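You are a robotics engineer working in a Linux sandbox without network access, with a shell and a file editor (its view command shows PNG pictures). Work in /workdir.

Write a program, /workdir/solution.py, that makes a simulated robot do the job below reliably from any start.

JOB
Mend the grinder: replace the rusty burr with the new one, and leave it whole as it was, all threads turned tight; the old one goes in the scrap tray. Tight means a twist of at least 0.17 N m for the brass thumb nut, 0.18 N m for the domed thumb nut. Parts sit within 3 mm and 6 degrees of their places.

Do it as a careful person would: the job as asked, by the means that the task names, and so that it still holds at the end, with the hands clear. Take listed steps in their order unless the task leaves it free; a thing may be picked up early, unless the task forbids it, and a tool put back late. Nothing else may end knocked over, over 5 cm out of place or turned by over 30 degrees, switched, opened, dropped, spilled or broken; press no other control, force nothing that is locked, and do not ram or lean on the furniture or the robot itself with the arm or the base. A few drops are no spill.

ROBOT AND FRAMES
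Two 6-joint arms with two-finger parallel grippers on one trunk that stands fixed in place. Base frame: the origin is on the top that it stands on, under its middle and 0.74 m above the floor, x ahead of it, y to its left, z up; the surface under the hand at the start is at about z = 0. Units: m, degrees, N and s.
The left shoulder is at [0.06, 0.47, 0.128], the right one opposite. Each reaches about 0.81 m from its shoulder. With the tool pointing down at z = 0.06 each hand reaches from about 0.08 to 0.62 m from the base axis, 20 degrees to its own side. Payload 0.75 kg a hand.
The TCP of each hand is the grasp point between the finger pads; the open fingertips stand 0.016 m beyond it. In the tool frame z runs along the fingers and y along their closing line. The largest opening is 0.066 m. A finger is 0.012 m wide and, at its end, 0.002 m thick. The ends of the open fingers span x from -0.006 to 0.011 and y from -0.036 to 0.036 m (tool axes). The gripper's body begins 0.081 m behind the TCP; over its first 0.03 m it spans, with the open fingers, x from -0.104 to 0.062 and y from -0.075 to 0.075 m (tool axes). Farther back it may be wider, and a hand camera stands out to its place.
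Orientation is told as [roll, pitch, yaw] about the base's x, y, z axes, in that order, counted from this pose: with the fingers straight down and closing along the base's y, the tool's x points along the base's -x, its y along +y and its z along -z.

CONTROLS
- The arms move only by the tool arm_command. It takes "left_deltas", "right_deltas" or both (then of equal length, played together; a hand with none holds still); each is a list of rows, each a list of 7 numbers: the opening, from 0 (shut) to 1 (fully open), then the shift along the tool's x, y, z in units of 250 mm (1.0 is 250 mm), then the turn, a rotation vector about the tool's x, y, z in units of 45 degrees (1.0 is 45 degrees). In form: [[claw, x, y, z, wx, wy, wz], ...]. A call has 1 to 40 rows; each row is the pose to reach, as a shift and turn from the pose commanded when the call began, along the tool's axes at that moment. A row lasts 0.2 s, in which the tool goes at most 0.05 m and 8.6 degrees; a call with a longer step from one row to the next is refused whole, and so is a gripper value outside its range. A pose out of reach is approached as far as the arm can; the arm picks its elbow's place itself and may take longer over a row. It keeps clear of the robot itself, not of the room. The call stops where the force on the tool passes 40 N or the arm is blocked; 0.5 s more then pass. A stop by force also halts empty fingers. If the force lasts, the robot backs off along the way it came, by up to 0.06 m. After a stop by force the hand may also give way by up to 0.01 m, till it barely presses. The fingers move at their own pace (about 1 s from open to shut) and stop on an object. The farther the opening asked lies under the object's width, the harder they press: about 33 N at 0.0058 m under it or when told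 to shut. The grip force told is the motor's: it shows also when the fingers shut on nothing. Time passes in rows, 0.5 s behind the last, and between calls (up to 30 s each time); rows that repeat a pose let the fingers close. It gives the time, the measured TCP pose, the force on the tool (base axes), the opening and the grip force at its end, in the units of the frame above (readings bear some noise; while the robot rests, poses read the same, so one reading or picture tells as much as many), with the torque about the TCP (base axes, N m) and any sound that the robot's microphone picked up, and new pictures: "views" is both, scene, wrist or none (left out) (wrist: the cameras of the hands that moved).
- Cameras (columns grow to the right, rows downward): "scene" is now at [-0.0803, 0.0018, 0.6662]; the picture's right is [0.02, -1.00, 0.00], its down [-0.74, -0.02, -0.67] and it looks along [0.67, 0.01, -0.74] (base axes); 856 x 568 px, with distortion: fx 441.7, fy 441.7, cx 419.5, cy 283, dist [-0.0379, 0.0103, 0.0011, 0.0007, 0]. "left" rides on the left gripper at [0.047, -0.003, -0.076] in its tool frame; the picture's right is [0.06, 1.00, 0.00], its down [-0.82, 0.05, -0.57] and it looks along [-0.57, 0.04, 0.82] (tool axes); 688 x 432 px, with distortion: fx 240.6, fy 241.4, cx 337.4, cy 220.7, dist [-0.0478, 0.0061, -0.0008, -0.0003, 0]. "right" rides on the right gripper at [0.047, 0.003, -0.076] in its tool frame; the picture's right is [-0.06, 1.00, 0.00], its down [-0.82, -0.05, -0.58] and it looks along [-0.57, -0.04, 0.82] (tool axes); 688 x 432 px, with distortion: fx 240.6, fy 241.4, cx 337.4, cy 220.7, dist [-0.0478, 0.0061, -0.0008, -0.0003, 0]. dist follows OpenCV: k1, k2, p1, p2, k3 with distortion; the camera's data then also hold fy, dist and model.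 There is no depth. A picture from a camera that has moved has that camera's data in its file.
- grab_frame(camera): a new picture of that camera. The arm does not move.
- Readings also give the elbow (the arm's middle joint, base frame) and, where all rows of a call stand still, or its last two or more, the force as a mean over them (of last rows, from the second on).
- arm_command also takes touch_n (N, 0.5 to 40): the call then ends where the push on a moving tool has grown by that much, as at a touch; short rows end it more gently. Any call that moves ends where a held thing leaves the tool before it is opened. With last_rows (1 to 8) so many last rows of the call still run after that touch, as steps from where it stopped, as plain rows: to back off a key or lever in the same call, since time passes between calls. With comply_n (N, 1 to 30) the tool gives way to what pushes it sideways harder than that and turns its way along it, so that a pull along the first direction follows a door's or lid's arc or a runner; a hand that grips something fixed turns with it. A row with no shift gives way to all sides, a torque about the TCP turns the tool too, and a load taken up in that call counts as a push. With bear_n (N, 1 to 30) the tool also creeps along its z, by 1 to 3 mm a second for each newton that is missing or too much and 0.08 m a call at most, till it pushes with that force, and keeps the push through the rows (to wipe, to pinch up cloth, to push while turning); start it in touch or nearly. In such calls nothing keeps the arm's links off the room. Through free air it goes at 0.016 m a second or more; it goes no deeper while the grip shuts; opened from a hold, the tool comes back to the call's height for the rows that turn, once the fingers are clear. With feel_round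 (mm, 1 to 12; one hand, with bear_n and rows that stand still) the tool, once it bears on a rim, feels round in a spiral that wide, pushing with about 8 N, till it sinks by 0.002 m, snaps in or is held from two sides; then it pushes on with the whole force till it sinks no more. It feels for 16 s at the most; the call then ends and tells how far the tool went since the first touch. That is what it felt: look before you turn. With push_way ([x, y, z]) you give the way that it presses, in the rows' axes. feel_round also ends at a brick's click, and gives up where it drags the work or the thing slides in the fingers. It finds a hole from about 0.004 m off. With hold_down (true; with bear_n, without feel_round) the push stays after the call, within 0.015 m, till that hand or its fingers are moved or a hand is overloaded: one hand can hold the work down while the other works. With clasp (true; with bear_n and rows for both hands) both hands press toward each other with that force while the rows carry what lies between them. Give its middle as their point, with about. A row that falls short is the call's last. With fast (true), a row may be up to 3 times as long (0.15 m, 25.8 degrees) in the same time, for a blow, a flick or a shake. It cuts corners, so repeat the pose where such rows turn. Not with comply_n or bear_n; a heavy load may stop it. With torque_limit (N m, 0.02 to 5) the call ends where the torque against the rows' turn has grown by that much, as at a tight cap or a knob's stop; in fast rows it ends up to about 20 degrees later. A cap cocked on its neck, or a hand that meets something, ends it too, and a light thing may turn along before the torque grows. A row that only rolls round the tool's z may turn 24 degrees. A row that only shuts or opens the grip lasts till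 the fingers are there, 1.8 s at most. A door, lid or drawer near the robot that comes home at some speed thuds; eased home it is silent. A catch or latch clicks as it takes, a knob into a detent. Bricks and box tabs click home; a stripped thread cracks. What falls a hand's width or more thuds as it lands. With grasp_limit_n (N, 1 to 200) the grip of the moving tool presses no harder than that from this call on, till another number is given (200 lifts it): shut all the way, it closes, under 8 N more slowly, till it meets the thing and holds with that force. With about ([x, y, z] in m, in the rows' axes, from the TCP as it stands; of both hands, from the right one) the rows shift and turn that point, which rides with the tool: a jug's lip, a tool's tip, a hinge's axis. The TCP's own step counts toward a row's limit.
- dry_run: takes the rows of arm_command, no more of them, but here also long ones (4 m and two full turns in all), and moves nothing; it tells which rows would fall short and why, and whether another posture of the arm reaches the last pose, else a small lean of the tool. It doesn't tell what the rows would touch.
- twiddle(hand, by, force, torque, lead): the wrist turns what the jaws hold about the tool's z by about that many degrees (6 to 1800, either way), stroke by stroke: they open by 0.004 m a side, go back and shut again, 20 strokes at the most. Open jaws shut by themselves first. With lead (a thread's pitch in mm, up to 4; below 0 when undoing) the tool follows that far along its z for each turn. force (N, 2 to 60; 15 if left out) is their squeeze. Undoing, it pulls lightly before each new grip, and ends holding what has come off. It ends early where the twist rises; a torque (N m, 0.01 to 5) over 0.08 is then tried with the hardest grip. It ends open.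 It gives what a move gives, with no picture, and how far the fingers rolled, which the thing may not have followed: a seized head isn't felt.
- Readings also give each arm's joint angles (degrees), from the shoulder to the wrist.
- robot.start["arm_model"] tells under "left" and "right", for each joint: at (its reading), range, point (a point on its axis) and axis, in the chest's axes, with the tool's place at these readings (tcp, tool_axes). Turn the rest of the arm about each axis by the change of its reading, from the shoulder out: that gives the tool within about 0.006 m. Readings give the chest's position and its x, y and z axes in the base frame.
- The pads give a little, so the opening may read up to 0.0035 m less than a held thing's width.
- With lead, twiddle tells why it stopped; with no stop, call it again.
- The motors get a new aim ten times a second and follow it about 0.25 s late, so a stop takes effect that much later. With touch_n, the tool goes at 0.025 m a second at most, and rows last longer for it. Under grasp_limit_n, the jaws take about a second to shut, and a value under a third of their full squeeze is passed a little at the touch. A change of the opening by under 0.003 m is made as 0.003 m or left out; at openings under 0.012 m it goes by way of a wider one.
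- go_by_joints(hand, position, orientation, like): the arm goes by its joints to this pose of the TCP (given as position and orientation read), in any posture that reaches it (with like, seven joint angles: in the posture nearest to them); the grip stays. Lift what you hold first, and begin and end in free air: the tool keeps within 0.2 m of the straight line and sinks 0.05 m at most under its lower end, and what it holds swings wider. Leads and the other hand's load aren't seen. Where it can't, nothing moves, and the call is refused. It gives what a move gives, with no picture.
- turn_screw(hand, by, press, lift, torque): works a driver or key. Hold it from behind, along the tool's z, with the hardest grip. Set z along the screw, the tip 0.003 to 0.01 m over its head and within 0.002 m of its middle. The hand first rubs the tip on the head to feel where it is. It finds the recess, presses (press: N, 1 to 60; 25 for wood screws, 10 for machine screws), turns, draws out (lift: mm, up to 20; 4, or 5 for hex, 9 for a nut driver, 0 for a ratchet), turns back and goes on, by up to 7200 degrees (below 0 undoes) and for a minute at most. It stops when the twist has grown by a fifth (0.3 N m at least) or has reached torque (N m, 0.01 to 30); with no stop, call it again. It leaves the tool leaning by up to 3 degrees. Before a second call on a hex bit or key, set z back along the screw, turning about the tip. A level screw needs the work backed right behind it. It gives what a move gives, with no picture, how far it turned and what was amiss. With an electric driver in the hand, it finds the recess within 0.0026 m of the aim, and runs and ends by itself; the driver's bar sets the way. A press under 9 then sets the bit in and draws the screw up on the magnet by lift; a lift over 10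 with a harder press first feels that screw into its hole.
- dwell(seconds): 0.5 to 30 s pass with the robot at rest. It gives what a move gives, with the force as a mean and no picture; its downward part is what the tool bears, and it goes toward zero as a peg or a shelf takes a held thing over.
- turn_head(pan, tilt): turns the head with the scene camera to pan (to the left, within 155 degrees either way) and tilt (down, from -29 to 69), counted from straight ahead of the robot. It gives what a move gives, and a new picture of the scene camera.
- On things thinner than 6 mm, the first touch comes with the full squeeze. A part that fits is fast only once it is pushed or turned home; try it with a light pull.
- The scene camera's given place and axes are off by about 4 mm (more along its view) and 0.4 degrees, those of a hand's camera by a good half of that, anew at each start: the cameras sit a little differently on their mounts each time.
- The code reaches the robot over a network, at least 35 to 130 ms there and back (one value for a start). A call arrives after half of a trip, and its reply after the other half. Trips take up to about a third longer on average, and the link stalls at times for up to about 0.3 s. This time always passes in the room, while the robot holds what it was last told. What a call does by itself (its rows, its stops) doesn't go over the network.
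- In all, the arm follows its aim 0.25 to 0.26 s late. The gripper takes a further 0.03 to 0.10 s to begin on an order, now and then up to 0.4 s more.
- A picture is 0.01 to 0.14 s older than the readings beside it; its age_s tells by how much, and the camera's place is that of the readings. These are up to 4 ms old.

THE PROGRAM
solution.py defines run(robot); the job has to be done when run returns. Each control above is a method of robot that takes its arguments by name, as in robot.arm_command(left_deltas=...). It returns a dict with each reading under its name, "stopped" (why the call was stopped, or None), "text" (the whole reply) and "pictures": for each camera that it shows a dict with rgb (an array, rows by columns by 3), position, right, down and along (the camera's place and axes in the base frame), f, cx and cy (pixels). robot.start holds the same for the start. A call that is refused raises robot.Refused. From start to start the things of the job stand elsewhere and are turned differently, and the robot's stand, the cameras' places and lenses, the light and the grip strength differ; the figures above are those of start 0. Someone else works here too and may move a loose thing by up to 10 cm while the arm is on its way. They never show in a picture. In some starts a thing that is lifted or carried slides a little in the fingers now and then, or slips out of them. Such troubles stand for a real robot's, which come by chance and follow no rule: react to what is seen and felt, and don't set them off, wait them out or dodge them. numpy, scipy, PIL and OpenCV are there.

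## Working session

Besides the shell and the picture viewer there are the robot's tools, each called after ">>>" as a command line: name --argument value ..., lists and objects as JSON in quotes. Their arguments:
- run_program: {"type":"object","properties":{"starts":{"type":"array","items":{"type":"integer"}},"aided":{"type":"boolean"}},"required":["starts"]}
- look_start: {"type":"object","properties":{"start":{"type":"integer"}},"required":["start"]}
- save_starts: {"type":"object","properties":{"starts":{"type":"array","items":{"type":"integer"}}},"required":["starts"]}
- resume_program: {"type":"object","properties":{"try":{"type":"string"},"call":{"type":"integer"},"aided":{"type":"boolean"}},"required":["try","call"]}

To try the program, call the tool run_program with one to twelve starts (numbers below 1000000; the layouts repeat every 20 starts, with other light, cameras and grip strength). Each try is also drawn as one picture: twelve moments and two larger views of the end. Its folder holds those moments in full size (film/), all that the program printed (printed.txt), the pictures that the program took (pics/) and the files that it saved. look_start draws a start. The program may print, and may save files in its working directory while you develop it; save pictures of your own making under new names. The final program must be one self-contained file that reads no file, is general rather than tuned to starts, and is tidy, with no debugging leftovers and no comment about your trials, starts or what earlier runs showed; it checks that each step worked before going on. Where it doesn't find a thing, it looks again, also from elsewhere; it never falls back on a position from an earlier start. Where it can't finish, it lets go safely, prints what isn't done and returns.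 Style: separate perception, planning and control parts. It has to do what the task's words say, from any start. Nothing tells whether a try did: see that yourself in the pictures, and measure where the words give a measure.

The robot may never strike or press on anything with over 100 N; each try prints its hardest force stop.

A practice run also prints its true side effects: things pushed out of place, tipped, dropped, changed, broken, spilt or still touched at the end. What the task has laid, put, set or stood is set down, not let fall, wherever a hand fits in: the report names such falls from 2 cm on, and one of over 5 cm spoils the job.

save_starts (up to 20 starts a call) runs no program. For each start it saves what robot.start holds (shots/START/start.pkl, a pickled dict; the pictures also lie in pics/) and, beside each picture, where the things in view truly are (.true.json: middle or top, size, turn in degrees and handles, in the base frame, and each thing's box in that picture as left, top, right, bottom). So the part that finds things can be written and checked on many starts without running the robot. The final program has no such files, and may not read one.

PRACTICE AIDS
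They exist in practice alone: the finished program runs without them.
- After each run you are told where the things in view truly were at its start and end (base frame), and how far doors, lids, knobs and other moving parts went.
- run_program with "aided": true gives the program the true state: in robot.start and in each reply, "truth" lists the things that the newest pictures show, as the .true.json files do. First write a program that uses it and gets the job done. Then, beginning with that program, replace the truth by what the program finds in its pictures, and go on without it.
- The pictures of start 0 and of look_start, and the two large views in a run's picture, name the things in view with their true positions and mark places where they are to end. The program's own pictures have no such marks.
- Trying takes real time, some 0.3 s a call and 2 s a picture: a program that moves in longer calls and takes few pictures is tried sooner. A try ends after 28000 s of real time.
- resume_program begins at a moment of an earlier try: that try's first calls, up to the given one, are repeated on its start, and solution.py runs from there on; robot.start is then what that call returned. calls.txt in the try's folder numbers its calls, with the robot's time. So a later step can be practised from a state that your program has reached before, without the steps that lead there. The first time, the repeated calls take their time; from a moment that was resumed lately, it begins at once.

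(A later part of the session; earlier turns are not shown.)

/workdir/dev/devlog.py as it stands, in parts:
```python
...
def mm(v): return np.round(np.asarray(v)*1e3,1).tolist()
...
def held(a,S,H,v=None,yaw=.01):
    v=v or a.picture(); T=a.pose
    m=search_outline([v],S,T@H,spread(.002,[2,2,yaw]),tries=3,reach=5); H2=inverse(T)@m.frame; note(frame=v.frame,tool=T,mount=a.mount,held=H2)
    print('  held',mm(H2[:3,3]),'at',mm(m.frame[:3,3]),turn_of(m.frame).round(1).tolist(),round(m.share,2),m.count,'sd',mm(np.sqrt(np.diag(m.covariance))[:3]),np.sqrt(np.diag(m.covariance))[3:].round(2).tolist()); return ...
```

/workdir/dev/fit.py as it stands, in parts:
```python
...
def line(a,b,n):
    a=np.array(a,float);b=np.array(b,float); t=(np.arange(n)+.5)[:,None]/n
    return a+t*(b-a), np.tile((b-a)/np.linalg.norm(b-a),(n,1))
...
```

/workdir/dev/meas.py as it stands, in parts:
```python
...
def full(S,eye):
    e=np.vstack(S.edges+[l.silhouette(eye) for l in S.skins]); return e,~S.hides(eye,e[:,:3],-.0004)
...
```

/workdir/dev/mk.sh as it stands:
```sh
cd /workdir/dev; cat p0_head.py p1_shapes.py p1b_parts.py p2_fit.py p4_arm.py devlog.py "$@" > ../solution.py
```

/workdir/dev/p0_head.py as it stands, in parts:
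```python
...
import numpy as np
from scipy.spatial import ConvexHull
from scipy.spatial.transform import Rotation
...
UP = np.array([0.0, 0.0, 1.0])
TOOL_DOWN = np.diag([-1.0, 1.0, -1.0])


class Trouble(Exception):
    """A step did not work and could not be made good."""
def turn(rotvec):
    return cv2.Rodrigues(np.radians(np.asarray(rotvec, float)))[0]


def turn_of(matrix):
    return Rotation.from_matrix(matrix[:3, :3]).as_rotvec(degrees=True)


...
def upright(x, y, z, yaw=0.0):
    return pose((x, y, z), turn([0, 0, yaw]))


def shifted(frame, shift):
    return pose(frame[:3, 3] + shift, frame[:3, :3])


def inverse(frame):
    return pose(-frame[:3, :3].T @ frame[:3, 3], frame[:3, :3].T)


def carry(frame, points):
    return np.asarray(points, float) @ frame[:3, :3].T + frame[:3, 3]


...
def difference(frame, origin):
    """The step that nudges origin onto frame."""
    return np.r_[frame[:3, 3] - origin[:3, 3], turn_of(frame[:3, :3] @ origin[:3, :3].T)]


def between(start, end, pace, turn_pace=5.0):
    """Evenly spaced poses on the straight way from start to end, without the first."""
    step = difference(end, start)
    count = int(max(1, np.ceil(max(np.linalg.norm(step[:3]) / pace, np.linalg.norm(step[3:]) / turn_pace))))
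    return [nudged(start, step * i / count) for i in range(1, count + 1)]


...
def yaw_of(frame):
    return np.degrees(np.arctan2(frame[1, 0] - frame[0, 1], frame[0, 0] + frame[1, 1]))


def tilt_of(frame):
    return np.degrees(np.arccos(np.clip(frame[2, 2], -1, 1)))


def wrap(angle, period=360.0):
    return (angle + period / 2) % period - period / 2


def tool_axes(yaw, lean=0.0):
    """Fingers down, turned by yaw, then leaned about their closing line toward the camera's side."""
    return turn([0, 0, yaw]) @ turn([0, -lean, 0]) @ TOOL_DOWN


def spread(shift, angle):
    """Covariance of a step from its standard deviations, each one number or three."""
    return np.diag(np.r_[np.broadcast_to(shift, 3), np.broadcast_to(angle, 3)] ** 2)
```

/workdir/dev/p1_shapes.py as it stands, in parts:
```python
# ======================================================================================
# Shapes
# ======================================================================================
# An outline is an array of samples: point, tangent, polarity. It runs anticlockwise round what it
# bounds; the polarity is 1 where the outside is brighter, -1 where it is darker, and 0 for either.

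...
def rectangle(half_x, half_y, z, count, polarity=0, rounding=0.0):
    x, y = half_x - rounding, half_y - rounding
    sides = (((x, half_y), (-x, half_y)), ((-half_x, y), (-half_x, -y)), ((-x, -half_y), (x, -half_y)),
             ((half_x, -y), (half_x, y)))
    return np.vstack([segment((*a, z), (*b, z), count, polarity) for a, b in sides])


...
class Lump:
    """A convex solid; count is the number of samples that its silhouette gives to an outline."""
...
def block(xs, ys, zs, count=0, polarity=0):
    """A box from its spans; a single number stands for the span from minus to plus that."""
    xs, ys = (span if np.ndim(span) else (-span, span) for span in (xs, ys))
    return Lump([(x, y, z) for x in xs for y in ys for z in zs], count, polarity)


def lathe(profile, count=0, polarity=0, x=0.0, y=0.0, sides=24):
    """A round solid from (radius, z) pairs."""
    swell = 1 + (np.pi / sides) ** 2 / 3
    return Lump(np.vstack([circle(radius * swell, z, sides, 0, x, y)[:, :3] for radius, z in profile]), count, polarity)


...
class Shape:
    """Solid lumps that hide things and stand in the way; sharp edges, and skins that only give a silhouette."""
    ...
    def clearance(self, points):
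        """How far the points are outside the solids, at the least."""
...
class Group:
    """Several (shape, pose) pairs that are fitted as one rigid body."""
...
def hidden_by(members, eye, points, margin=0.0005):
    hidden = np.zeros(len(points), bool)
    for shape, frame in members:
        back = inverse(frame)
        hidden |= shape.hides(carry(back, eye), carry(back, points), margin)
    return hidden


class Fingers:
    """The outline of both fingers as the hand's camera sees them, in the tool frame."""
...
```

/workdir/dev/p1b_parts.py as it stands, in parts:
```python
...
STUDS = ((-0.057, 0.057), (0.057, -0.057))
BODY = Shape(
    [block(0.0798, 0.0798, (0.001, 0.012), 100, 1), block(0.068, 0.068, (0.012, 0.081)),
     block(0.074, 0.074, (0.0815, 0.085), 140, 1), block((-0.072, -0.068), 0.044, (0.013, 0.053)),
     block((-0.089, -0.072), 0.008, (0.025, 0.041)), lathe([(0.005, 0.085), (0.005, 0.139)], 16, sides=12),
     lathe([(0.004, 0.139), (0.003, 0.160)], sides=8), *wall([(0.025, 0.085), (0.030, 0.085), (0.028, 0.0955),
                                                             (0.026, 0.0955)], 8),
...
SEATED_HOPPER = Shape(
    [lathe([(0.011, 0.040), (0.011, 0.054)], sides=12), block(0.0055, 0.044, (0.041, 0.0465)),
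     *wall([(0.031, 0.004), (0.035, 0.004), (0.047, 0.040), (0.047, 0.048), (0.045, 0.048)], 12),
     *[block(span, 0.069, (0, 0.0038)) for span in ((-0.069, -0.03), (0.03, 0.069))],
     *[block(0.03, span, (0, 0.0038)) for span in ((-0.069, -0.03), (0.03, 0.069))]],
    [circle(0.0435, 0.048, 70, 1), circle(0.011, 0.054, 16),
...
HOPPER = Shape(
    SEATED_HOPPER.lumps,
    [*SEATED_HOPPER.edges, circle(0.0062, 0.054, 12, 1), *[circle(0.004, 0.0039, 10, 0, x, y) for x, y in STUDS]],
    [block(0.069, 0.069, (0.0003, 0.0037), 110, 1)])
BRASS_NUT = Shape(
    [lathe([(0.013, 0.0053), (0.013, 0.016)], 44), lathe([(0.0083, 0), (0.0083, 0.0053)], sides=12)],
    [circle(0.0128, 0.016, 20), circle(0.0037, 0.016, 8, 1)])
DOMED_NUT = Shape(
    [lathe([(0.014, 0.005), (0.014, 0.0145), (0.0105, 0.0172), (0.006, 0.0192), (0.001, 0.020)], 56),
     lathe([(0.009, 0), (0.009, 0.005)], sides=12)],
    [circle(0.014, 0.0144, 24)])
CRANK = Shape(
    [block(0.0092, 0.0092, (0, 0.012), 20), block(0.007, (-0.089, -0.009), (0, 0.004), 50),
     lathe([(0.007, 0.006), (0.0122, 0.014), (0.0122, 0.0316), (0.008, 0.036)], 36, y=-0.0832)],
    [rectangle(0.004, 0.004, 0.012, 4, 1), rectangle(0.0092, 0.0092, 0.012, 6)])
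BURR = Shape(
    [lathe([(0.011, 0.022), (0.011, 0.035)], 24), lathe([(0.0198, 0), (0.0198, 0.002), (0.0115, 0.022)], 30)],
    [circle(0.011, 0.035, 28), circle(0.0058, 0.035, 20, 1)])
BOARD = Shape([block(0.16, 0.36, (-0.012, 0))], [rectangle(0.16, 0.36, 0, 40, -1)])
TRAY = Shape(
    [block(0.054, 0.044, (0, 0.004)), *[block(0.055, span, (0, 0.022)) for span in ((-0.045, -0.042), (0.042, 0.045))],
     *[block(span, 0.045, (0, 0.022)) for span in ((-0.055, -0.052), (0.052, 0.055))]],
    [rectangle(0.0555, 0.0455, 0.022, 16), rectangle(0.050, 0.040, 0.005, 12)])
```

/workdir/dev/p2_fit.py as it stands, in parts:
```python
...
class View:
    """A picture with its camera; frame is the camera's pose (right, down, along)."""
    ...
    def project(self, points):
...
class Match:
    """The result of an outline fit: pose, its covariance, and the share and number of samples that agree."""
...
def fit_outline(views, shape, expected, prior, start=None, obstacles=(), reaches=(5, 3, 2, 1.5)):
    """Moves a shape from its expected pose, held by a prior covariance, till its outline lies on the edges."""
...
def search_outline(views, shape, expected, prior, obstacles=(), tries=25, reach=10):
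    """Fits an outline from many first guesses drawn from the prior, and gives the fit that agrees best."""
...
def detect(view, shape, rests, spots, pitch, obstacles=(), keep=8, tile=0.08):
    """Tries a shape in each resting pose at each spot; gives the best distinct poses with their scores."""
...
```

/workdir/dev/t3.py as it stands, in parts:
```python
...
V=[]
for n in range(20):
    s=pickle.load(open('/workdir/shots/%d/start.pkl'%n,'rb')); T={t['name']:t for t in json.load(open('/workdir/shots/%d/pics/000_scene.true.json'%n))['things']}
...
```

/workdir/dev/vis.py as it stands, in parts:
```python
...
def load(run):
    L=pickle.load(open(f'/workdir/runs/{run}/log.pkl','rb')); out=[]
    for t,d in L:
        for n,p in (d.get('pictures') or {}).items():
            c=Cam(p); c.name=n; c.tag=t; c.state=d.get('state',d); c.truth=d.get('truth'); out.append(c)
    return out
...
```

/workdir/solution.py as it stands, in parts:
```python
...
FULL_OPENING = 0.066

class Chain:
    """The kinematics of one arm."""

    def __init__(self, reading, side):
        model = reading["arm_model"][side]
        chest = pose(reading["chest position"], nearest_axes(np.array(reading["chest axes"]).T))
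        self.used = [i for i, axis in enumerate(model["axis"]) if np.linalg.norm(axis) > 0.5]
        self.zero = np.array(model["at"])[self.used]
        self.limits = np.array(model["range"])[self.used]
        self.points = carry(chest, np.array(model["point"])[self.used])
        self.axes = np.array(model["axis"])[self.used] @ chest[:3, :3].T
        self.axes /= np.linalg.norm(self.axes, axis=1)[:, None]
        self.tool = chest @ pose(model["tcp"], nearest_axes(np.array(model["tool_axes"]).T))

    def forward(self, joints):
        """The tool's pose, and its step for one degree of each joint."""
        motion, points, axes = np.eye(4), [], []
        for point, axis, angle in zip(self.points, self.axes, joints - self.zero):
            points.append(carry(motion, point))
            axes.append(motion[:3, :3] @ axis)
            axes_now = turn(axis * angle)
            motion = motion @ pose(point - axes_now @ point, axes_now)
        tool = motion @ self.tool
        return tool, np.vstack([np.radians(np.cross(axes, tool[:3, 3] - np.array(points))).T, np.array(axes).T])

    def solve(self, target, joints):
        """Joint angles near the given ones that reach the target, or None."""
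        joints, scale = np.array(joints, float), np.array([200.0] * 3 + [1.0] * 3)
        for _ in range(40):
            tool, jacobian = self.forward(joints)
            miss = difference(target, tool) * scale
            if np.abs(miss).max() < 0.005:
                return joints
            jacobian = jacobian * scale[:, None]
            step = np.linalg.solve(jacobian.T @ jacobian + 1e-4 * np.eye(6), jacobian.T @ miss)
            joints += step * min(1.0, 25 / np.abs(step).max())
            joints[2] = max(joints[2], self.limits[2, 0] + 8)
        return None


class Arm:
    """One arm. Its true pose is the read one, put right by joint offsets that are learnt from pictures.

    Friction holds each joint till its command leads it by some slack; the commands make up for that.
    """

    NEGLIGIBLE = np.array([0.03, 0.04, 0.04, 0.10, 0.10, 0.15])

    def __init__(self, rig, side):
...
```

```bash
cd /workdir/dev; python - <<'E'
p=open('p1b_parts.py').read()
p=p[:p.index('TRAY = Shape(')]+'''TRAY = Shape(
    [block(0.053, 0.043, (0, 0.003)),
     *[block(0.054, span, (0, 0.021)) for span in ((-0.044, -0.0425), (0.0425, 0.044))],
     *[block(span, 0.044, (0, 0.021)) for span in ((-0.054, -0.0525), (0.0525, 0.054))]],
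    [rectangle(0.055, 0.045, 0.022, 12, -1, 0.007), rectangle(0.052, 0.042, 0.022, 12, 1, 0.007),
     rectangle(0.0505, 0.0405, 0.006, 12, -1, 0.007)])
BOARD_TOP, TRAY_FLOOR = 0.012, 0.004
# Room kept free behind the board, where the leaflet stands, and round the robot's mast and feet.
BACKDROP = Shape([Lump([(x, y, z) for x, z in ((0.19, 0), (0.23, 0.27), (0.24, 0)) for y in (-0.36, 0.36)])])
MAST = Shape([block((-0.08, 0.05), 0.04, (0, 0.4))])
FOOT = Shape([lathe([(0.11, 0), (0.11, 0.02), (0.07, 0.12)], sides=10)])


@dataclass(frozen=True, eq=False)
class Kind:
    """What is known of a sort of part."""
    shape: Shape
    tip: float              # height of the fingertips over its underside when it is gripped
    girth: float            # its width between the pads
    gate: float             # height over its seat at which its bore meets the shaft or stud
    clear: float            # height over its seat from which it can move sideways
    thread: float = 0.0     # length of its thread
    yaws: tuple = ()        # the ways to grip it, if it is not round
    weight: float = 0.0     # in newtons, if it is heavy enough to be felt

    @property
    def opening(self):
        return self.girth + 0.011


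PITCH = 0.001
DOMED_KIND = Kind(DOMED_NUT, tip=0.0025, girth=0.026, gate=0.009, clear=0.022, thread=0.0067)
BRASS_KIND = Kind(BRASS_NUT, tip=0.0025, girth=0.0235, gate=0.011, clear=0.023, thread=0.0063)
CRANK_KIND = Kind(CRANK, tip=0.0035, girth=0.0177, gate=0.021, clear=0.036, yaws=(90, -90))
HOPPER_KIND = Kind(HOPPER, tip=0.036, girth=0.0201, gate=0.035, clear=0.088, yaws=(90, -90), weight=5.0)
BURR_KIND = Kind(BURR, tip=0.0235, girth=0.0212, gate=0.075, clear=0.087)


'''
open('p1b_parts.py','w').write(p)
a=open('p4_arm.py').read()
chain=a[a.index('class Chain:'):a.index('class Arm:')]
chain=chain.replace('''    def forward(self, joints):
        """The tool's pose, and its step for one degree of each joint."""
''','''    def links(self, joints):
        """The tool's pose, a point on each joint's axis, and the axes."""
''').replace('''        tool = motion @ self.tool
        return tool, np.vstack([np.radians(np.cross(axes, tool[:3, 3] - np.array(points))).T, np.array(axes).T])
''','''        return motion @ self.tool, np.array(points), np.array(axes)

    def tool_at(self, joints):
        return self.links(joints)[0]

    def forward(self, joints):
        """The tool's pose, and its step for one degree of each joint."""
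        tool, points, axes = self.links(joints)
        return tool, np.vstack([np.radians(np.cross(axes, tool[:3, 3] - points)).T, axes.T])
''').replace('''        self.tool = chest @''','''        self.shoulder = self.points[0, :2]
        self.tool = chest @''')
chain=chain.replace('''            joints += step * min(1.0, 25 / np.abs(step).max())
            joints[2] = max(joints[2], self.limits[2, 0] + 8)
''','''            joints += step * min(1.0, 30 / np.abs(step).max())
            joints[2] = max(joints[2], self.limits[2, 0] + 4)
''').replace('range(40)','range(20)')
open('p3a_chain.py','w').write('''# ======================================================================================
# Planning
# ======================================================================================

'''+chain)
E
cat > p2b_world.py <<'E'
# ======================================================================================
# Perception: the things on the bench
# ======================================================================================

@dataclass(eq=False)
class Thing:
    """A part of the grinder. Its frame is None while it is in a hand or its place is not known."""
    name: str
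    kind: Kind
    seat: np.ndarray
    frame: np.ndarray = None
    seated: bool = False


def lattice(xs, ys, pitch, z=0.0):
    x, y = np.meshgrid(np.arange(*xs, pitch), np.arange(*ys, pitch))
    return np.c_[x.ravel(), y.ravel(), np.full(x.size, z)]


def headings(period, step):
    return [upright(0, 0, 0, yaw) for yaw in np.arange(0, period, step)]


class World:
    """Where everything is believed to be. The grinder's body is the landmark that the arms are aligned to."""

    BENCH = ((0.0, 0.60), (-0.62, 0.62))

    def __init__(self, shoulders):
        self.body = self.board = self.tray = None
        self.fixtures = [(MAST, np.eye(4))] + [(FOOT, upright(*shoulder, 0)) for shoulder in shoulders]
        self.dome = Thing("domed nut", DOMED_KIND, upright(0, 0, 0.151))
        self.crank = Thing("crank", CRANK_KIND, upright(0, 0, 0.139))
        self.nuts = [Thing(f"{place} brass nut", BRASS_KIND, upright(x, y, 0.089))
                     for place, (x, y) in zip(("front", "rear"), STUDS)]
        self.hopper = Thing("hopper", HOPPER_KIND, upright(0, 0, 0.085))
        self.old_burr = Thing("rusty burr", BURR_KIND, upright(0, 0, 0.085))
        self.new_burr = Thing("new burr", BURR_KIND, upright(0, 0, 0.085))
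        self.things = [self.dome, self.crank, *self.nuts, self.hopper, self.old_burr, self.new_burr]
        for thing in self.things[:-1]:
            thing.seated, thing.frame = True, thing.seat
        self.body = np.eye(4)

    def move_body(self, frame):
        for thing in self.things:
            if thing.seated:
                thing.frame = frame @ inverse(self.body) @ thing.frame
        self.body = frame

    def seat(self, thing):
        return self.body @ thing.seat

    def shape_of(self, thing):
        return SEATED_HOPPER if thing is self.hopper and thing.seated else thing.kind.shape

    def grinder(self, *skip):
        """The body and what sits on it, as (shape, pose) pairs."""
        return [(BODY, self.body)] + [(self.shape_of(thing), thing.frame) for thing in self.things
                                      if thing.seated and thing not in skip]

    def solids(self, *skip):
        """Everything that stands on the bench."""
        loose = [(thing.kind.shape, thing.frame) for thing in self.things
                 if not thing.seated and thing.frame is not None and thing not in skip]
        return self.grinder(*skip) + loose + ([] if self.tray is None else [(TRAY, self.tray)])

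    def cloud(self, *skip):
        members = self.solids(*skip) + self.fixtures + [(BACKDROP, self.board)]
        return np.vstack([carry(frame, shape.cloud) for shape, frame in members])

    def on_board(self, points, inset=0.0):
        local = carry(inverse(self.board), points)
        return (np.abs(local[..., :2]) < BOARD.corners[:, :2].max(0) - inset).all(-1)

    def in_tray(self, point):
        return self.tray is not None and (np.abs(carry(inverse(self.tray), point)) < [0.05, 0.04, 0.04]).all()

    def level(self, points, inset=0.0):
        """Height of the board or the bench under the points."""
        return np.where(self.on_board(points, inset), BOARD_TOP, 0.0)

    def floor_spots(self, pitch, near=None, within=None):
        """Places where a loose thing may rest."""
        spots = lattice(*self.BENCH, pitch)
        if near is not None:
            spots = spots[np.linalg.norm(spots[:, :2] - near[:2], axis=1) < within]
        spots[:, 2] = self.level(spots)
        free = carry(inverse(self.board), spots)[:, 0] < 0.2
        for shape, frame in self.fixtures + [(BODY, self.body)]:
            free &= shape.clearance(carry(inverse(frame), spots + [0, 0, 0.005])) > 0.004
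        return spots[free]


def best_of(view, shape, guesses, prior, obstacles=(), reaches=(5, 3, 2, 1.5)):
    """Refines what detect gave, and ranks it by score and fit together."""
    matches = [(score, fit_outline([view], shape, frame, prior, obstacles=obstacles, reaches=reaches))
               for score, frame in guesses]
    return sorted(((score + 0.5 * match.share, match) for score, match in matches), key=lambda pair: -pair[0])


def find_grinder(view, world):
    """The pose of the grinder's body in a picture of the bench, or None."""
    whole = Group([(shape, inverse(world.body) @ frame) for shape, frame in world.grinder()])
    guesses = detect(view, whole, headings(360, 10), lattice((0.12, 0.56), (-0.42, 0.42), 0.012, BOARD_TOP), 0.012,
                     tile=0.22)
    guesses += [(score, frame @ heading) for score, frame in guesses[:1] for heading in headings(360, 90)[1:]]
    prior = spread([0.008, 0.008, 0.0005], [0.1, 0.1, 5])
    matches = [match for _, match in best_of(view, whole, guesses, prior, reaches=(7, 5, 3, 2, 1.5))]
    best = max(matches, key=lambda match: match.share * match.count, default=None)
    if best is None or best.share < 0.33 or best.count < 100:
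        return None
    return upright(*best.frame[:2, 3], BOARD_TOP, yaw_of(best.frame))


def find_board(view, world):
    """The pose of the board's top, its x away from the robot, or None."""
    x, y = world.body[:2, 3]
    guesses = detect(view, BOARD, headings(180, 2), lattice((x - 0.12, x + 0.12), (y - 0.3, y + 0.3), 0.012, BOARD_TOP),
                     0.012, tile=2.0)
    ranked = best_of(view, BOARD, guesses, spread([0.01, 0.01, 0.003], [0.4, 0.4, 2]), world.grinder(), (7, 5, 3, 2))
    if not ranked or ranked[0][1].share < 0.4:
        return None
    frame = ranked[0][1].frame
    return upright(*frame[:2, 3], BOARD_TOP, wrap(yaw_of(frame), 180))


def tray_guesses(view, world, near=None, within=None):
    """Likely poses of the tray with their merits, the best first."""
    spots = world.floor_spots(0.008, near, within)
    guesses = detect(view, TRAY, headings(180, 10), spots, 0.008, world.grinder(), tile=0.16)
    ranked = best_of(view, TRAY, guesses, spread([0.005, 0.005, 0.003], [0.5, 0.5, 4]), world.grinder())
    return [(merit, match.frame) for merit, match in ranked]


def part_guesses(view, world, thing, near=None, within=None):
    """Likely poses of a loose part with their merits, the best first."""
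    kind, solids = thing.kind, world.solids(thing)
    pitch = 0.008 if kind is HOPPER_KIND else 0.004
    spots = world.floor_spots(pitch, near, within)
    for other in world.things:
        if other is not thing and other.frame is not None and not other.seated:
            spots = spots[other.kind.shape.clearance(carry(inverse(other.frame), spots + [0, 0, 0.003])) > 0.005]
    rests = headings(360, 6) if kind.yaws else [np.eye(4)]
    guesses = detect(view, kind.shape, rests, spots, pitch, solids)
    ranked = best_of(view, kind.shape, guesses, spread(0.003, [0.5, 0.5, 4 if kind.yaws else 0.01]), solids, (3, 2, 1.5))
    return [(merit, match.frame) for merit, match in ranked]


def camera_mount(view, mount, width):
    """The pose of a hand's camera in the tool frame, put right by where the fingers show in its picture."""
    view.frame = mount
    match = search_outline([view], Fingers(width), np.eye(4), spread(0.0025, 0.2), tries=8)
    return inverse(match.frame) @ mount if match.share > 0.5 else None


def see_tool(view, tool, doubt, landmarks, obstacles, tries):
    """The true pose of the tool, from where the landmarks show in its camera's picture."""
    group = Group([(shape, inverse(tool) @ frame) for shape, frame in landmarks])
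    match = search_outline([view], group, tool, doubt, obstacles, tries, reach=10 if tries > 1 else 7)
    return Match(tool @ inverse(match.frame) @ tool, match.covariance, match.share, match.count)


def see_part(view, shape, expected, shift, angle, obstacles, tries=1):
    """Fits a part near its expected pose; shift and angle say how far off that may be, in the part's axes."""
    axes = np.kron(np.eye(2), expected[:3, :3])
    prior = axes @ spread(shift, angle) @ axes.T
    return search_outline([view], shape, expected, prior, obstacles, tries, reach=10 if tries > 4 else 5)


E
cat > p3b_plan.py <<'E'
PAD = np.array([0.0, 0.0, 0.010])
FINGERTIPS = np.array([[0.008, 0.0, 0.016], [-0.002, 0.0, 0.016]])
HOVER = 0.045


@lru_cache(maxsize=None)
def hand_shape(opening):
    """The fingers and, with some margin, the gripper's body and the wrist, in the tool frame."""
    return Shape([*[Lump(hull) for hull in Fingers(opening).hulls],
                  block(0.03, opening / 2 + 0.035, (-0.081, -0.056)), block((0.03, 0.066), 0.025, (-0.09, -0.062)),
                  block((-0.107, 0.065), 0.079, (-0.14, -0.077)), lathe([(0.05, -0.25), (0.05, -0.14)], sides=8)])


def grasp_for(kind, yaw, lean=0.0):
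    """The tool's pose in the frame of a part that it grips."""
    axes = tool_axes(yaw, lean)
    drop = -((FINGERTIPS - PAD) @ axes[2]).min()
    return pose((kind.tip + drop) * UP - axes @ PAD, axes)


@dataclass
class Turning:
    """How a hand turns a nut: between two yaws, sweep apart, of which first is the anticlockwise one."""
    first: float
    sweep: float
    strain: float


class Planner:
    """Chooses arms, grips, places and ways. Goals are "seat", "tray", "aside" and "between" (the arms)."""

    def __init__(self, world, arms):
        self.world, self.arms = world, arms

    def joints_for(self, arm, tool):
        """True joint angles for a pose of the tool, or None where it is out of easy reach."""
        way = tool[:2, 3] - arm.chain.shoulder
        if not 0.16 < np.linalg.norm(way) < 0.72:
            return None
        waist = -np.degrees(np.arctan2(way[1], way[0]))
        roll = wrap(waist + yaw_of(tool[:3, :3] @ TOOL_DOWN))
        joints = arm.chain.solve(tool, [waist, 20, 70, 0, 85, roll])
        if joints is None:
            return None
        joints[5] = wrap(joints[5])
        read, limits = joints - arm.offsets, arm.chain.limits
        within = (read > limits[:, 0] + [8, 8, 14, 8, 8, 6]).all() and (read < limits[:, 1] - 6).all()
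        return joints if within and abs(joints[3]) < 75 and joints[4] > 20 else None

    def gap(self, arm, joints, opening, cloud, load=None):
        """The least room round the hand, the forearm and a load (shape, pose in the tool frame)."""
        tool, points, _ = arm.chain.links(joints)
        gaps = []
        for shape, frame in [(hand_shape(round(opening, 3)), tool)] + ([(load[0], tool @ load[1])] if load else []):
            corners = carry(frame, shape.corners)
            gaps += [shape.clearance(carry(inverse(frame), cloud)).min(),
                     (corners[:, 2] - self.world.level(corners, -0.004)).min()]
        elbow, forearm = points[2], points[4] - points[2]
        high = cloud[cloud[:, 2] > min(elbow[2], points[4, 2]) - 0.08] - elbow
        along = np.clip(high @ forearm / (forearm @ forearm), 0, 1)
        return min(*gaps, np.linalg.norm(high - along[:, None] * forearm, axis=1).min(initial=1) - 0.045)

    def strain(self, arm, tool, lift, opening, cloud):
        """How awkward it is to stand at a pose and rise from it; infinite where that cannot be done."""
        low = self.joints_for(arm, tool)
        high = None if low is None else self.joints_for(arm, shifted(tool, lift * UP))
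        room = -1 if high is None else self.gap(arm, low, opening, cloud)
        if room < 0.0005 or self.gap(arm, (low + high) / 2, opening, cloud) < 0.0005:
            return np.inf
        crowding = max(0.0, 0.012 - self.gap(arm, low, opening + 0.02, cloud[cloud[:, 2] > tool[2, 3] - 0.005]))
        return 0.05 * abs(low[5]) + 0.1 * abs(low[3]) + max(0.0, 40 - high[2]) + 500 * crowding

    def turning(self, arm, thing):
        """The widest stroke with which an arm can turn a nut on its thread, or None."""
        kind, seat, cloud = thing.kind, self.world.seat(thing), self.world.cloud(thing)
        tool = upright(*seat[:3, 3]) @ grasp_for(kind, 0)
        low = self.joints_for(arm, tool)
        high = self.joints_for(arm, shifted(tool, kind.clear * UP))
        if low is None or high is None:
            return None
        rolls = np.arange(-160, 161, 5)
        free = [self.gap(arm, np.r_[low[:5], roll], kind.opening, cloud) > 0.0005 for roll in rolls]
        for count in range(37, 8, -1):
            middles = [(rolls[i] + rolls[i + count - 1]) / 2 for i in range(len(rolls) - count + 1)
                       if all(free[i:i + count])]
            if middles:
                sweep = 5.0 * (count - 1)
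                return Turning(min(middles, key=abs) + sweep / 2 - low[5], sweep, max(0.0, 40 - high[2]))
        return None

    def parking(self, arm, thing, between=False, reserve=True):
        """Free poses on the board for a part, the handiest first."""
        world, kind = self.world, thing.kind
        taken = [carry(frame, shape.cloud) for shape, frame in world.solids(thing)]
        if reserve and world.hopper.seated and thing is not world.hopper:
            for other in self.arms:
                taken += [carry(frame, HOPPER.cloud) for frame in self.parking(other, world.hopper, reserve=False)[:1]]
        taken = cKDTree(np.vstack(taken)[:, :2])
        footprint = kind.shape.cloud[kind.shape.cloud[:, 2] < 0.008][::7]
        spots = world.floor_spots(0.015)
        spots = spots[world.on_board(spots)]
        reach = [np.linalg.norm(spots[:, :2] - other.chain.shoulder, axis=1) for other in (self.arms if between else [arm])]
        handy = (np.max(reach, 0) < (0.56 if between else 0.5)) & (np.min(reach, 0) > 0.22)
        spots, reach = spots[handy], np.max(reach, 0)[handy]
        options = []
        for heading in headings(360, 90) if kind is CRANK_KIND else [np.eye(4)]:
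            axes = world.body[:3, :3] @ heading[:3, :3]
            points = spots[:, None] + footprint @ axes.T
            room = taken.query(points[..., :2])[0].min(1, initial=1)
            inset = 0.004 if kind is HOPPER_KIND else 0.02
            cost = np.linalg.norm(spots[:, :2] - world.seat(thing)[:2, 3], axis=1) + 8 * np.clip(0.04 - room, 0, 1)
            cost += 0.03 * abs(wrap(yaw_of(heading))) / 90 + np.clip(reach - 0.44, 0, 1)
            fits = world.on_board(points, inset).all(1) & (room > 0.012)
            options += [(price, pose(spot, axes)) for price, spot in zip(cost[fits], spots[fits])]
        return [frame for _, frame in sorted(options, key=lambda option: option[0])]

    def plan_put(self, arm, thing, held, goal):
        """The pose to give a part that lies in the tool as held, with its strain; None where there is none."""
        kind, world, cloud = thing.kind, self.world, self.world.cloud(thing)
        if goal == "seat" and kind.thread:
            turning = self.turning(arm, thing)
            if turning is None or tilt_of(TOOL_DOWN @ held[:3, :3]) > 6:
                return None
            return turning.strain, pose(world.seat(thing)[:3, 3], tool_axes(turning.first) @ held[:3, :3])
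        if goal == "seat":
            places, lift = [world.seat(thing)], kind.clear
        elif goal == "tray":
            places, lift = [upright(*world.tray[:2, 3], world.tray[2, 3] + TRAY_FLOOR)], HOVER
        else:
            places, lift = self.parking(arm, thing, goal == "between")[:60:2], HOVER
        for place in places:
            frames = [place] if kind.yaws else [place @ heading for heading in headings(360, 15)]
            strains = [self.strain(arm, frame @ inverse(held), lift, kind.opening, cloud) for frame in frames]
            if np.isfinite(min(strains)):
                return min(strains), frames[int(np.argmin(strains))]
        return None

    def grips(self, arm, thing, lean):
        """The grasps with which an arm can take a part, with their strains, the easiest first."""
        kind, cloud = thing.kind, self.world.cloud(thing)
        if thing.seated and kind.thread:
            turning = None if lean else self.turning(arm, thing)
            return [] if turning is None else [(turning.strain, grasp_for(kind, turning.first - yaw_of(thing.frame)))]
        level = upright(*thing.frame[:3, 3], yaw_of(thing.frame))
        grasps = [grasp_for(kind, yaw, lean) for yaw in kind.yaws or range(0, 360, 15)]
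        lift = kind.clear if thing.seated else HOVER
        options = [(self.strain(arm, level @ grasp, lift, kind.opening, cloud), grasp) for grasp in grasps]
        options = sorted((option for option in options if np.isfinite(option[0])), key=lambda option: option[0])
        return options if kind.yaws else options[:1]

    def plan_take(self, thing, goal, busy_arm):
        """The arm and grasp that bring a part to its goal in one go, or None."""
        best, least = None, np.inf
        for lean in (0, 10, -10, 20, -20, 30, -30):
            for arm in self.arms:
                price = abs(lean) + (0 if arm is busy_arm else 4)
                for strain, grasp in self.grips(arm, thing, lean) if price < least else []:
                    put = self.plan_put(arm, thing, inverse(grasp), goal) if price + strain < least else None
                    if put is not None and price + strain + put[0] < least:
                        best, least = (arm, grasp), price + strain + put[0]
        return best

    def lookouts(self, arm, point, distance, margin):
        """Poses of the tool from which its camera has a point in clear view, the easiest first."""
        cloud, solids, options = self.world.cloud(), self.world.solids(), []
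        for lean in (0, 15, 30):
            for yaw in range(0, 360, 30):
                axes = tool_axes(yaw, lean)
                eye = point - distance * axes @ turn([0, -18, 0]) @ UP
                tool = pose(eye - axes @ arm.mount[:3, 3], axes)
                joints = self.joints_for(arm, tool)
                if joints is not None and self.gap(arm, joints, FULL_OPENING, cloud) > margin:
                    hidden = hidden_by(solids, eye, point[None] + [0, 0, 0.01])[0]
                    options.append((lean + 0.1 * abs(joints[5]) + 0.5 * max(0, 40 - joints[2]) + 60 * hidden, tool))
        return [tool for _, tool in sorted(options, key=lambda option: option[0])]

    def route(self, arm, tool, opening, load=None, margin=0.014):
        """Joint angles to pass on the shortest clear way to a pose of the tool."""
        start, end, cloud = arm.joints + arm.offsets, self.joints_for(arm, tool), self.world.cloud()
        if end is None:
            raise Trouble(f"the {arm.side} arm cannot reach {tool[:3, 3].round(3)}")
        ends = [(arm.chain.tool_at(joints)[:3, 3], self.gap(arm, joints, opening, cloud, load)) for joints in (start, end)]

        def raised(joints, z):
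            """The pose of these joints at another height, drawn in toward the shoulder as far as it must be."""
            frame = arm.chain.tool_at(joints)
            inward = np.r_[arm.chain.shoulder - frame[:2, 3], 0]
            for share in (0, 0.04, 0.08, 0.15, 0.25):
                found = arm.chain.solve(shifted(frame, share * inward + (z - frame[2, 3]) * UP), joints)
                if found is not None and found[2] - arm.offsets[2] > arm.chain.limits[2, 0] + 12 and found[4] < 120:
                    return found
            return joints

        def is_clear(a, b):
            count = int(np.abs((b - a) * [1, 1, 1, 0.4, 0.4, 0.25]).max() / 1.2) + 2
            for share in np.linspace(0, 1, count)[1:]:
                joints = a + share * (b - a)
                position = arm.chain.tool_at(joints)[:3, 3]
                need = min(margin, *(room - 0.002 + 0.15 * np.linalg.norm(position - point) for point, room in ends))
                if self.gap(arm, joints, opening, cloud, load) < need:
                    return False
            return True

        heights = [point[2] for point, _ in ends]
        ways = [[]]
        for z in np.r_[max(heights), np.arange(min(heights) + 0.015, 0.36, 0.025)]:
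            ways += [[raised(start + share * (end - start), z)] for share in (0, 0.3, 0.5, 0.7, 1)]
            ways += [[raised(start + share * (end - start), z) for share in shares] for shares in ((0, 1), (0.2, 0.8))]

        def length(way):
            points = [arm.chain.tool_at(joints)[:3, 3] for joints in (start, *way, end)]
            return np.linalg.norm(np.diff(points, axis=0), axis=1).sum() + 0.02 * len(way)

        for way in sorted(ways, key=length):
            if all(is_clear(a, b) for a, b in zip([start, *way], [*way, end])):
                return [*way, end]
        raise Trouble(f"the {arm.side} arm has no clear way to {tool[:3, 3].round(3)}")


E
cat > p4_arm.py <<'E'
# ======================================================================================
# Control: the arms
# ======================================================================================

class Arm:
    """One arm. Its true pose is the read one, put right by joint offsets that are learnt from pictures.

    Friction holds each joint till its command leads it by some slack; the commands make up for that.
    """

    NEGLIGIBLE = np.array([0.03, 0.04, 0.04, 0.10, 0.10, 0.15])

    def __init__(self, rig, side):
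        self.rig, self.side = rig, side
        self.chain = Chain(rig.reading, side)
        self.offsets, self.doubt, self.lead = np.zeros(6), np.eye(6) * 2.0 ** 2, np.zeros(6)
        self.update()
        self.fixed_at = self.joints
        self.opening = min(self.width, FULL_OPENING)
        self.mount = inverse(self.pose) @ View(rig.reading["pictures"][side]).frame

    def read(self, name):
        return self.rig.reading[self.side + "_" + name]

    def update(self):
        """Takes the joint angles from the tool's read pose, which is given more finely than they are."""
        axes = Rotation.from_euler("xyz", self.read("orientation"), degrees=True).as_matrix() @ TOOL_DOWN
        coarse = np.array(self.read("joint angles"))[self.chain.used]
        fine = self.chain.solve(pose(self.read("position"), axes), coarse)
        self.joints = coarse if fine is None else fine

    @property
    def width(self):
        return self.read("grip_width")

    @property
    def pose(self):
        return self.chain.tool_at(self.joints + self.offsets)

    def slack(self):
        """How far each joint's command must lead it; the shoulder's friction grows with the reach."""
        reach = np.linalg.norm(self.pose[:2, 3] - self.chain.shoulder)
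        return np.array([0.11, 0.1 + 0.95 * reach, 0.32, 0.04, 0.12, 0.05])

    def uncertainty(self):
        """Covariance of the joint offsets, grown by the way travelled since they were last seen."""
        travel = np.linalg.norm((self.joints - self.fixed_at) * [1, 1, 1, 1, 1, 0.3])
        return self.doubt + np.eye(6) * min(0.08 + 0.01 * travel, 0.5) ** 2

    def pose_doubt(self):
        jacobian = self.chain.forward(self.joints + self.offsets)[1]
        return jacobian @ self.uncertainty() @ jacobian.T + spread(0.0005, 0.1)

    def correct(self, seen, covariance):
        """Takes up a pose of the tool that a picture gave."""
        jacobian = self.chain.forward(self.joints + self.offsets)[1]
        doubt = self.uncertainty()
        gain = doubt @ jacobian.T @ np.linalg.inv(jacobian @ doubt @ jacobian.T + spread(0.00005, 0.02))
        for _ in range(3):
            self.offsets = self.offsets + gain @ difference(seen, self.pose)
        self.doubt = doubt - gain @ jacobian @ doubt + gain @ covariance @ gain.T
        self.fixed_at = self.joints

    def send(self, steps, openings=None, **options):
        """Plays poses, given from the commanded one, as the rows of one call; gives why it stopped, if it did."""
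        openings = [self.opening] * len(steps) if openings is None else openings
        rows = [[float(value) for value in (opening / FULL_OPENING, *(step[:3, 3] / 0.25), *(turn_of(step) / 45))]
                for opening, step in zip(openings, steps)]
        self.opening = openings[-1]
        return self.rig.call("arm_command", **{self.side + "_deltas": rows}, **options)["stopped"]

    def follow(self, path, touching=False):
        """Moves through true joint angles, a row each. In touch, what the joints fall short counts as a push."""
        before, slack = self.joints, self.slack()
        origin = inverse(self.chain.tool_at(before + self.lead))
        reached, way, steps = before, np.zeros(6), []
        for wanted in np.array(path) - self.offsets:
            moves = np.abs(wanted - reached) > self.NEGLIGIBLE
            way, reached = np.where(moves, np.sign(wanted - reached), way), np.where(moves, wanted, reached)
            command = wanted + way * slack
            steps.append(origin @ self.chain.tool_at(command))
        stopped = self.send(steps)
        self.lead = command - self.joints
        if stopped:
            self.lead = np.zeros(6)
        elif not touching:
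            went = way * (self.joints - before) > 0.1
            self.lead = np.where(went, way * slack, np.clip(self.lead, -slack, slack))
        return stopped

    def go(self, target, pace=0.012, touching=False):
        """Moves the tool along a straight line."""
        path = [self.joints + self.offsets]
        for frame in between(self.pose, target, pace):
            path.append(self.chain.solve(frame, path[-1]))
            if path[-1] is None:
                raise Trouble(f"the {self.side} arm cannot reach {target[:3, 3].round(3)}")
        return self.follow(path[1:], touching)

    def swing(self, end, pace=0.025):
        """Moves evenly in all joints to the given true angles, starting and stopping gently."""
        start = self.joints + self.offsets
        frames = [self.chain.tool_at(start + share * (end - start)) for share in np.linspace(0, 1, 9)]
        steps = np.array([difference(b, a) for a, b in zip(frames, frames[1:])])
        need = 8 * max(np.linalg.norm(steps[:, :3], axis=1).max() / pace, np.linalg.norm(steps[:, 3:], axis=1).max() / 5.5)
        if need > 36:
            return self.swing((start + end) / 2, pace) or self.swing(end, pace)
        shares = np.cumsum([0.5, *np.ones(int(need)), 0.5])
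        return self.follow([start + share / shares[-1] * (end - start) for share in shares])

    def settle(self, target, side=0.0008, height=0.002, angle=1.0, tries=4):
        """Closes in on a pose in free air."""
        for _ in range(tries):
            miss = difference(target, self.pose)
            if np.hypot(*miss[:2]) < side and abs(miss[2]) < height and np.linalg.norm(miss[3:]) < angle:
                return
            self.go(target)

    def relax(self):
        """Takes the push off whatever the tool bears on."""
        self.follow([self.joints + self.offsets])

    def set_opening(self, width):
        if width != self.opening:
            self.send([np.eye(4)], [width])

    def roll(self, keys, pace=23.5, **options):
        """Plays (opening, clockwise roll) keys in which the tool only turns about its own axis."""
        steps, openings, previous = [], [], 0.0
        for opening, angle in keys:
            count = max(1, int(np.ceil(abs(angle - previous) / pace)))
            steps += [upright(0, 0, 0, previous + (angle - previous) * i / count) for i in range(1, count + 1)]
            openings += [opening] * count
            previous = angle
        return self.send(steps, openings, **options)

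    def picture(self):
        """A picture of the hand's camera, posed by the arm, with what the fingers cover marked."""
        view = View(self.rig.grab(self.side))
        view.frame = self.mount
        covered = np.zeros(view.covered.shape, np.uint8)
        for hull in Fingers(self.width).hulls:
            cv2.fillConvexPoly(covered, cv2.convexHull(view.project(hull).astype(np.int32)), 1)
        view.covered = cv2.dilate(covered, np.ones((7, 7), np.uint8)) > 0
        view.frame = self.pose @ self.mount
        return view


class Rig:
    """The robot with its newest readings."""

    def __init__(self, robot):
        self.robot, self.reading = robot, dict(robot.start)
        self.arms = [Arm(self, side) for side in ("left", "right")]

    def call(self, name, **arguments):
        try:
            reply = getattr(self.robot, name)(**arguments)
        except self.robot.Refused as refusal:
            raise Trouble(f"the robot refused a move: {refusal}") from refusal
        self.reading.update(reply)
        for arm in self.arms:
            arm.update()
        return reply

    def grab(self, camera):
        return self.robot.grab_frame(camera=camera)["pictures"][camera]

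    def look(self, pan, tilt):
        return View(self.call("turn_head", pan=pan, tilt=tilt)["pictures"]["scene"])


E
python - <<'E'
h=open('/workdir/dev/p0_head.py').read()
h=h.replace('import ConvexHull','import ConvexHull, cKDTree').replace('TOOL_DOWN = np.diag([-1.0, 1.0, -1.0])\n','TOOL_DOWN = np.diag([-1.0, 1.0, -1.0])\nFULL_OPENING = 0.066\n')
open('/workdir/dev/p0_head.py','w').write(h)
E
echo 'cd /workdir/dev; cat p0_head.py p1_shapes.py p1b_parts.py p2_fit.py p2b_world.py p3a_chain.py p3b_plan.py p4_arm.py p5_job.py devlog.py "$@" > ../solution.py' > mk.sh; touch p5_job.py
cat > t4.py <<'E'
from dv import *
import json,time
class Fake: pass
for n in eval(sys.argv[1]):
    Fake.start=s=pickle.load(open('/workdir/shots/%d/start.pkl'%n,'rb')); rig=Rig(Fake); v=View(s['pictures']['scene']); T={t['name']:t for t in json.load(open('/workdir/shots/%d/pics/000_scene.true.json'%n))['things']}
    W=World([a.chain.shoulder for a in rig.arms]); W.move_body(find_grinder(v,W)); W.board=find_board(v,W); tg=tray_guesses(v,W); W.tray=tg[0][1]; bg=part_guesses(v,W,W.new_burr)
    e=lambda F,name:mm(F[:2,3]-T[name]['centre'][:2])
    ms=[camera_mount(View(s['pictures'][a.side]),a.mount,a.width) for a in rig.arms]
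    print(n,'G',mm(W.body[:2,3]),e(W.body,'coffee grinder'),'B',e(W.board,'grinder parts board'),round(yaw_of(W.board),1),'T',e(W.tray,'scrap tray'),[round(float(x[0]),2) for x in tg[:3]],'b',e(bg[0][1],'burr'),[round(float(x[0]),2) for x in bg[:2]],[m is not None for m in ms])
    if len(sys.argv)<3: continue
    W.new_burr.frame=upright(*T['burr']['centre'][:2],.012); P=Planner(W,rig.arms); busy=None
    for th,goal in [(t,'aside') for t in W.things[:5]]+[(W.old_burr,'tray')]+[(t,'seat') for t in (W.new_burr,W.hopper,*W.nuts,W.crank,W.dome)]:
        t0=time.time(); p=P.plan_take(th,goal,busy)
        if p is None: print('  ',th.name,goal,'NONE'); th.frame=None; th.seated=False; continue
        a,g=p; busy=a; tn=P.turning(a,th) if th.kind.thread else None; lift=th.kind.clear if th.seated else HOVER
        j=P.joints_for(a,shifted(th.frame@g,lift*UP)); th.frame=None; th.seated=False; st,F=P.plan_put(a,th,inverse(g),goal); a.joints=j
        r=P.route(a,shifted(F@g,(th.kind.clear if goal=='seat' else .025)*UP),th.kind.girth,(th.kind.shape,inverse(g)))
        th.frame=F; th.seated=goal=='seat'
        print('  ',th.name,goal,a.side,'lean %.0f'%tilt_of(g[:3,:3]@TOOL_DOWN),'elbow %.0f roll %.0f -> %.0f %.0f'%(j[2],j[5],r[-1][2],r[-1][5]),mm(F[:2,3]),round(yaw_of(F)),'strain %.0f'%st,tn and (round(tn.first),tn.sweep),'via',[round(a.chain.tool_at(x)[2,3]*1e3) for x in r],'%.1fs'%(time.time()-t0))
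E
(python t4.py 'range(0,10)' > /tmp/a.txt & python t4.py 'range(10,20)' > /tmp/b.txt; wait); cat /tmp/a.txt /tmp/b.txt; (python t4.py '[0,2]' p > /tmp/a.txt & python t4.py '[6,1]' p > /tmp/b.txt; wait); cat /tmp/a.txt /tmp/b.txt
```

```text
0 G [293.8, 109.4] [-1.2, -0.6] B [-4.3, -1.7] -0.5 T [-8.5, -1.9] [1.09, 0.93, 0.74] b [1.1, 1.7] [0.97, 0.64] [True, True]
1 G [297.2, 6.4] [2.2, -3.6] B [4.4, -4.2] -0.4 T [-0.3, -2.5] [1.05, 0.96, 0.72] b [2.5, -4.2] [0.9, 0.5] [True, True]
2 G [292.2, 59.2] [-2.8, -0.8] B [2.7, -0.1] 0.3 T [1.8, 2.0] [0.98, 0.87, 0.67] b [-0.9, 0.7] [0.97, 0.58] [True, True]
3 G [301.5, 108.7] [6.5, -1.3] B [6.1, -1.8] -0.5 T [1.7, -1.3] [1.05, 0.93, 0.73] b [7.7, 0.7] [0.86, 0.49] [True, True]
4 G [294.0, 63.2] [-1.0, 3.2] B [-0.3, 3.0] 0.5 T [2.7, 1.6] [0.95, 0.77, 0.64] b [-3.4, 3.2] [0.91, 0.5] [True, True]
5 G [295.1, 58.1] [0.1, -1.9] B [3.4, -5.5] 0.3 T [2.2, 6.2] [1.1, 1.0, 0.81] b [-0.1, -3.8] [1.03, 0.57] [True, True]
6 G [291.1, -41.8] [-3.9, -1.8] B [-0.8, -1.9] 0.2 T [-1.1, -0.3] [0.89, 0.8, 0.66] b [-4.0, -2.9] [0.87, 0.69] [True, True]
7 G [294.3, 58.7] [-0.7, -1.3] B [-0.3, -1.5] 0.1 T [-0.8, -1.3] [1.13, 0.96, 0.74] b [-1.2, -1.1] [0.99, 0.59] [True, True]
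8 G [292.5, 110.5] [-2.5, 0.5] B [-2.3, 1.5] 0.0 T [-3.7, 2.7] [0.94, 0.85, 0.66] b [-2.6, 2.2] [0.89, 0.6] [True, True]
9 G [295.4, 59.3] [0.4, -0.7] B [5.5, 0.8] -0.1 T [-0.5, 5.6] [1.05, 0.91, 0.71] b [-1.5, -3.2] [1.03, 0.61] [True, True]
10 G [291.1, 54.4] [-3.9, -5.6] B [2.2, -3.2] 0.1 T [-3.3, 2.6] [0.79, 0.72, 0.6] b [-5.4, -6.4] [0.84, 0.51] [True, True]
11 G [294.7, 66.7] [-0.3, 6.7] B [1.9, 6.9] 0.4 T [2.3, 7.7] [0.92, 0.8, 0.6] b [-0.8, 6.7] [0.94, 0.68] [True, True]
12 G [297.5, 61.0] [2.5, 1.0] B [4.2, 1.2] 0.3 T [4.7, 1.5] [1.06, 0.91, 0.7] b [0.9, 0.1] [1.06, 0.65] [True, True]
13 G [300.0, 3.4] [5.0, -6.6] B [5.5, -8.2] -0.1 T [4.9, -9.7] [1.07, 0.96, 0.75] b [4.8, -6.9] [0.99, 0.6] [True, True]
14 G [298.7, 51.1] [3.7, -8.9] B [5.8, -10.1] -0.5 T [0.7, -8.9] [0.8, 0.71, 0.6] b [4.9, -8.9] [0.84, 0.52] [True, True]
15 G [298.7, 63.7] [3.7, 3.7] B [4.7, 4.2] 0.2 T [5.1, 4.2] [0.99, 0.89, 0.68] b [4.5, 3.6] [1.02, 0.74] [True, True]
16 G [297.6, 59.3] [2.6, -0.7] B [5.7, -0.7] -0.1 T [2.2, 1.4] [0.97, 0.9, 0.71] b [-126.9, -444.3] [0.49, 0.48] [True, True]
17 G [245.7, -32.7] [0.7, 7.3] B [-2.5, 8.5] 0.6 T [2.4, 5.4] [1.03, 0.91, 0.73] b [-1.5, 9.4] [1.0, 0.5] [True, True]
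18 G [290.3, 63.6] [-4.7, 3.6] B [-2.6, 4.5] -0.1 T [-5.5, 6.2] [0.92, 0.87, 0.64] b [-4.4, 3.1] [0.95, 0.66] [True, True]
19 G [291.5, 60.2] [-3.5, 0.2] B [1.7, 1.8] 0.2 T [-1.7, 5.3] [1.06, 0.91, 0.72] b [-3.4, -1.5] [1.0, 0.58] [True, True]
0 G [293.8, 109.4] [-1.2, -0.6] B [-4.3, -1.7] -0.5 T [-8.5, -1.9] [1.09, 0.93, 0.74] b [1.1, 1.7] [0.97, 0.64] [True, True]
6 G [291.1, -41.8] [-3.9, -1.8] B [-0.8, -1.9] 0.2 T [-1.1, -0.3] [0.89, 0.8, 0.66] b [-4.0, -2.9] [0.87, 0.69] [True, True]
   domed nut aside right lean 0 elbow 57 roll 33 -> 82 73 [420.0, -155.0] -60 strain 9 (28, 180.0) via [320, 55] 7.8s
   crank aside right lean 0 elbow 56 roll -28 -> 95 -56 [420.0, -230.0] 0 strain 7 None via [206, 57] 1.6s
   front brass nut aside right lean 0 elbow 57 roll 166 -> 140 7 [255.0, -350.0] 120 strain 5 (-95, 85.0) via [245, 55] 6.6s
   rear brass nut aside right lean 0 elbow 74 roll -36 -> 75 -145 [480.0, -200.0] 90 strain 12 (88, 85.0) via [142, 142, 55] 2.8s
   hopper aside right lean 0 elbow 47 roll -28 -> 117 -43 [285.0, -230.0] 0 strain 2 None via [229, 89] 2.4s
   rusty burr tray right lean 0 elbow 51 roll 2 -> 140 1 [278.9, -465.3] -60 strain 0 None via [233, 68] 1.2s
   new burr seat left lean 20 elbow 121 roll 10 -> 52 7 [291.1, -41.8] -15 strain 1 None via [238, 225] 4.3s
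   hopper seat right lean 0 elbow 115 roll -43 -> 47 -28 [291.1, -41.8] 0 strain 1 None via [237, 237] 1.2s
   front brass nut seat right lean 0 elbow 138 roll 1 -> 57 166 [234.0, 15.1] -5 strain 0 (-95, 85.0) via [240, 142] 7.7s
   rear brass nut seat right lean 0 elbow 73 roll -147 -> 74 -36 [348.3, -98.7] -2 strain 0 (88, 85.0) via [140, 142] 1.8s
   crank seat right lean 0 elbow 93 roll -56 -> 56 -28 [291.1, -41.8] 0 strain 1 None via [206, 206] 1.2s
   domed nut seat right lean 0 elbow 80 roll 71 -> 57 33 [291.1, -41.8] -2 strain 0 (28, 180.0) via [215, 203] 1.6s
1 G [297.2, 6.4] [2.2, -3.6] B [4.4, -4.2] -0.4 T [-0.3, -2.5] [1.05, 0.96, 0.72] b [2.5, -4.2] [0.9, 0.5] [True, True]
   domed nut aside left lean 0 elbow 38 roll 90 -> 76 -5 [420.0, 130.0] -75 strain 5 (27, 180.0) via [220, 55] 2.0s
   crank aside left lean 0 elbow 37 roll -27 -> 94 37 [405.0, 205.0] 90 strain 6 None via [206, 57] 1.2s
   front brass nut aside left lean 0 elbow 82 roll 60 -> 103 -5 [405.0, 265.0] -30 strain 5 (-6, 80.0) via [195, 55] 1.8sTraceback (most recent call last):
  File "/workdir/dev/t4.py", line 17, in <module>
    r=P.route(a,shifted(F@g,(th.kind.clear if goal=='seat' else .025)*UP),th.kind.girth,(th.kind.shape,inverse(g)))
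  File "<string>", line 973, in route
dv.Trouble: the left arm has no clear way to [0.24  0.265 0.056]
Traceback (most recent call last):
  File "/workdir/dev/t4.py", line 17, in <module>
    r=P.route(a,shifted(F@g,(th.kind.clear if goal=='seat' else .025)*UP),th.kind.girth,(th.kind.shape,inverse(g)))
  File "<string>", line 973, in route
dv.Trouble: the right arm has no clear way to [ 0.27  -0.125  0.056]
```

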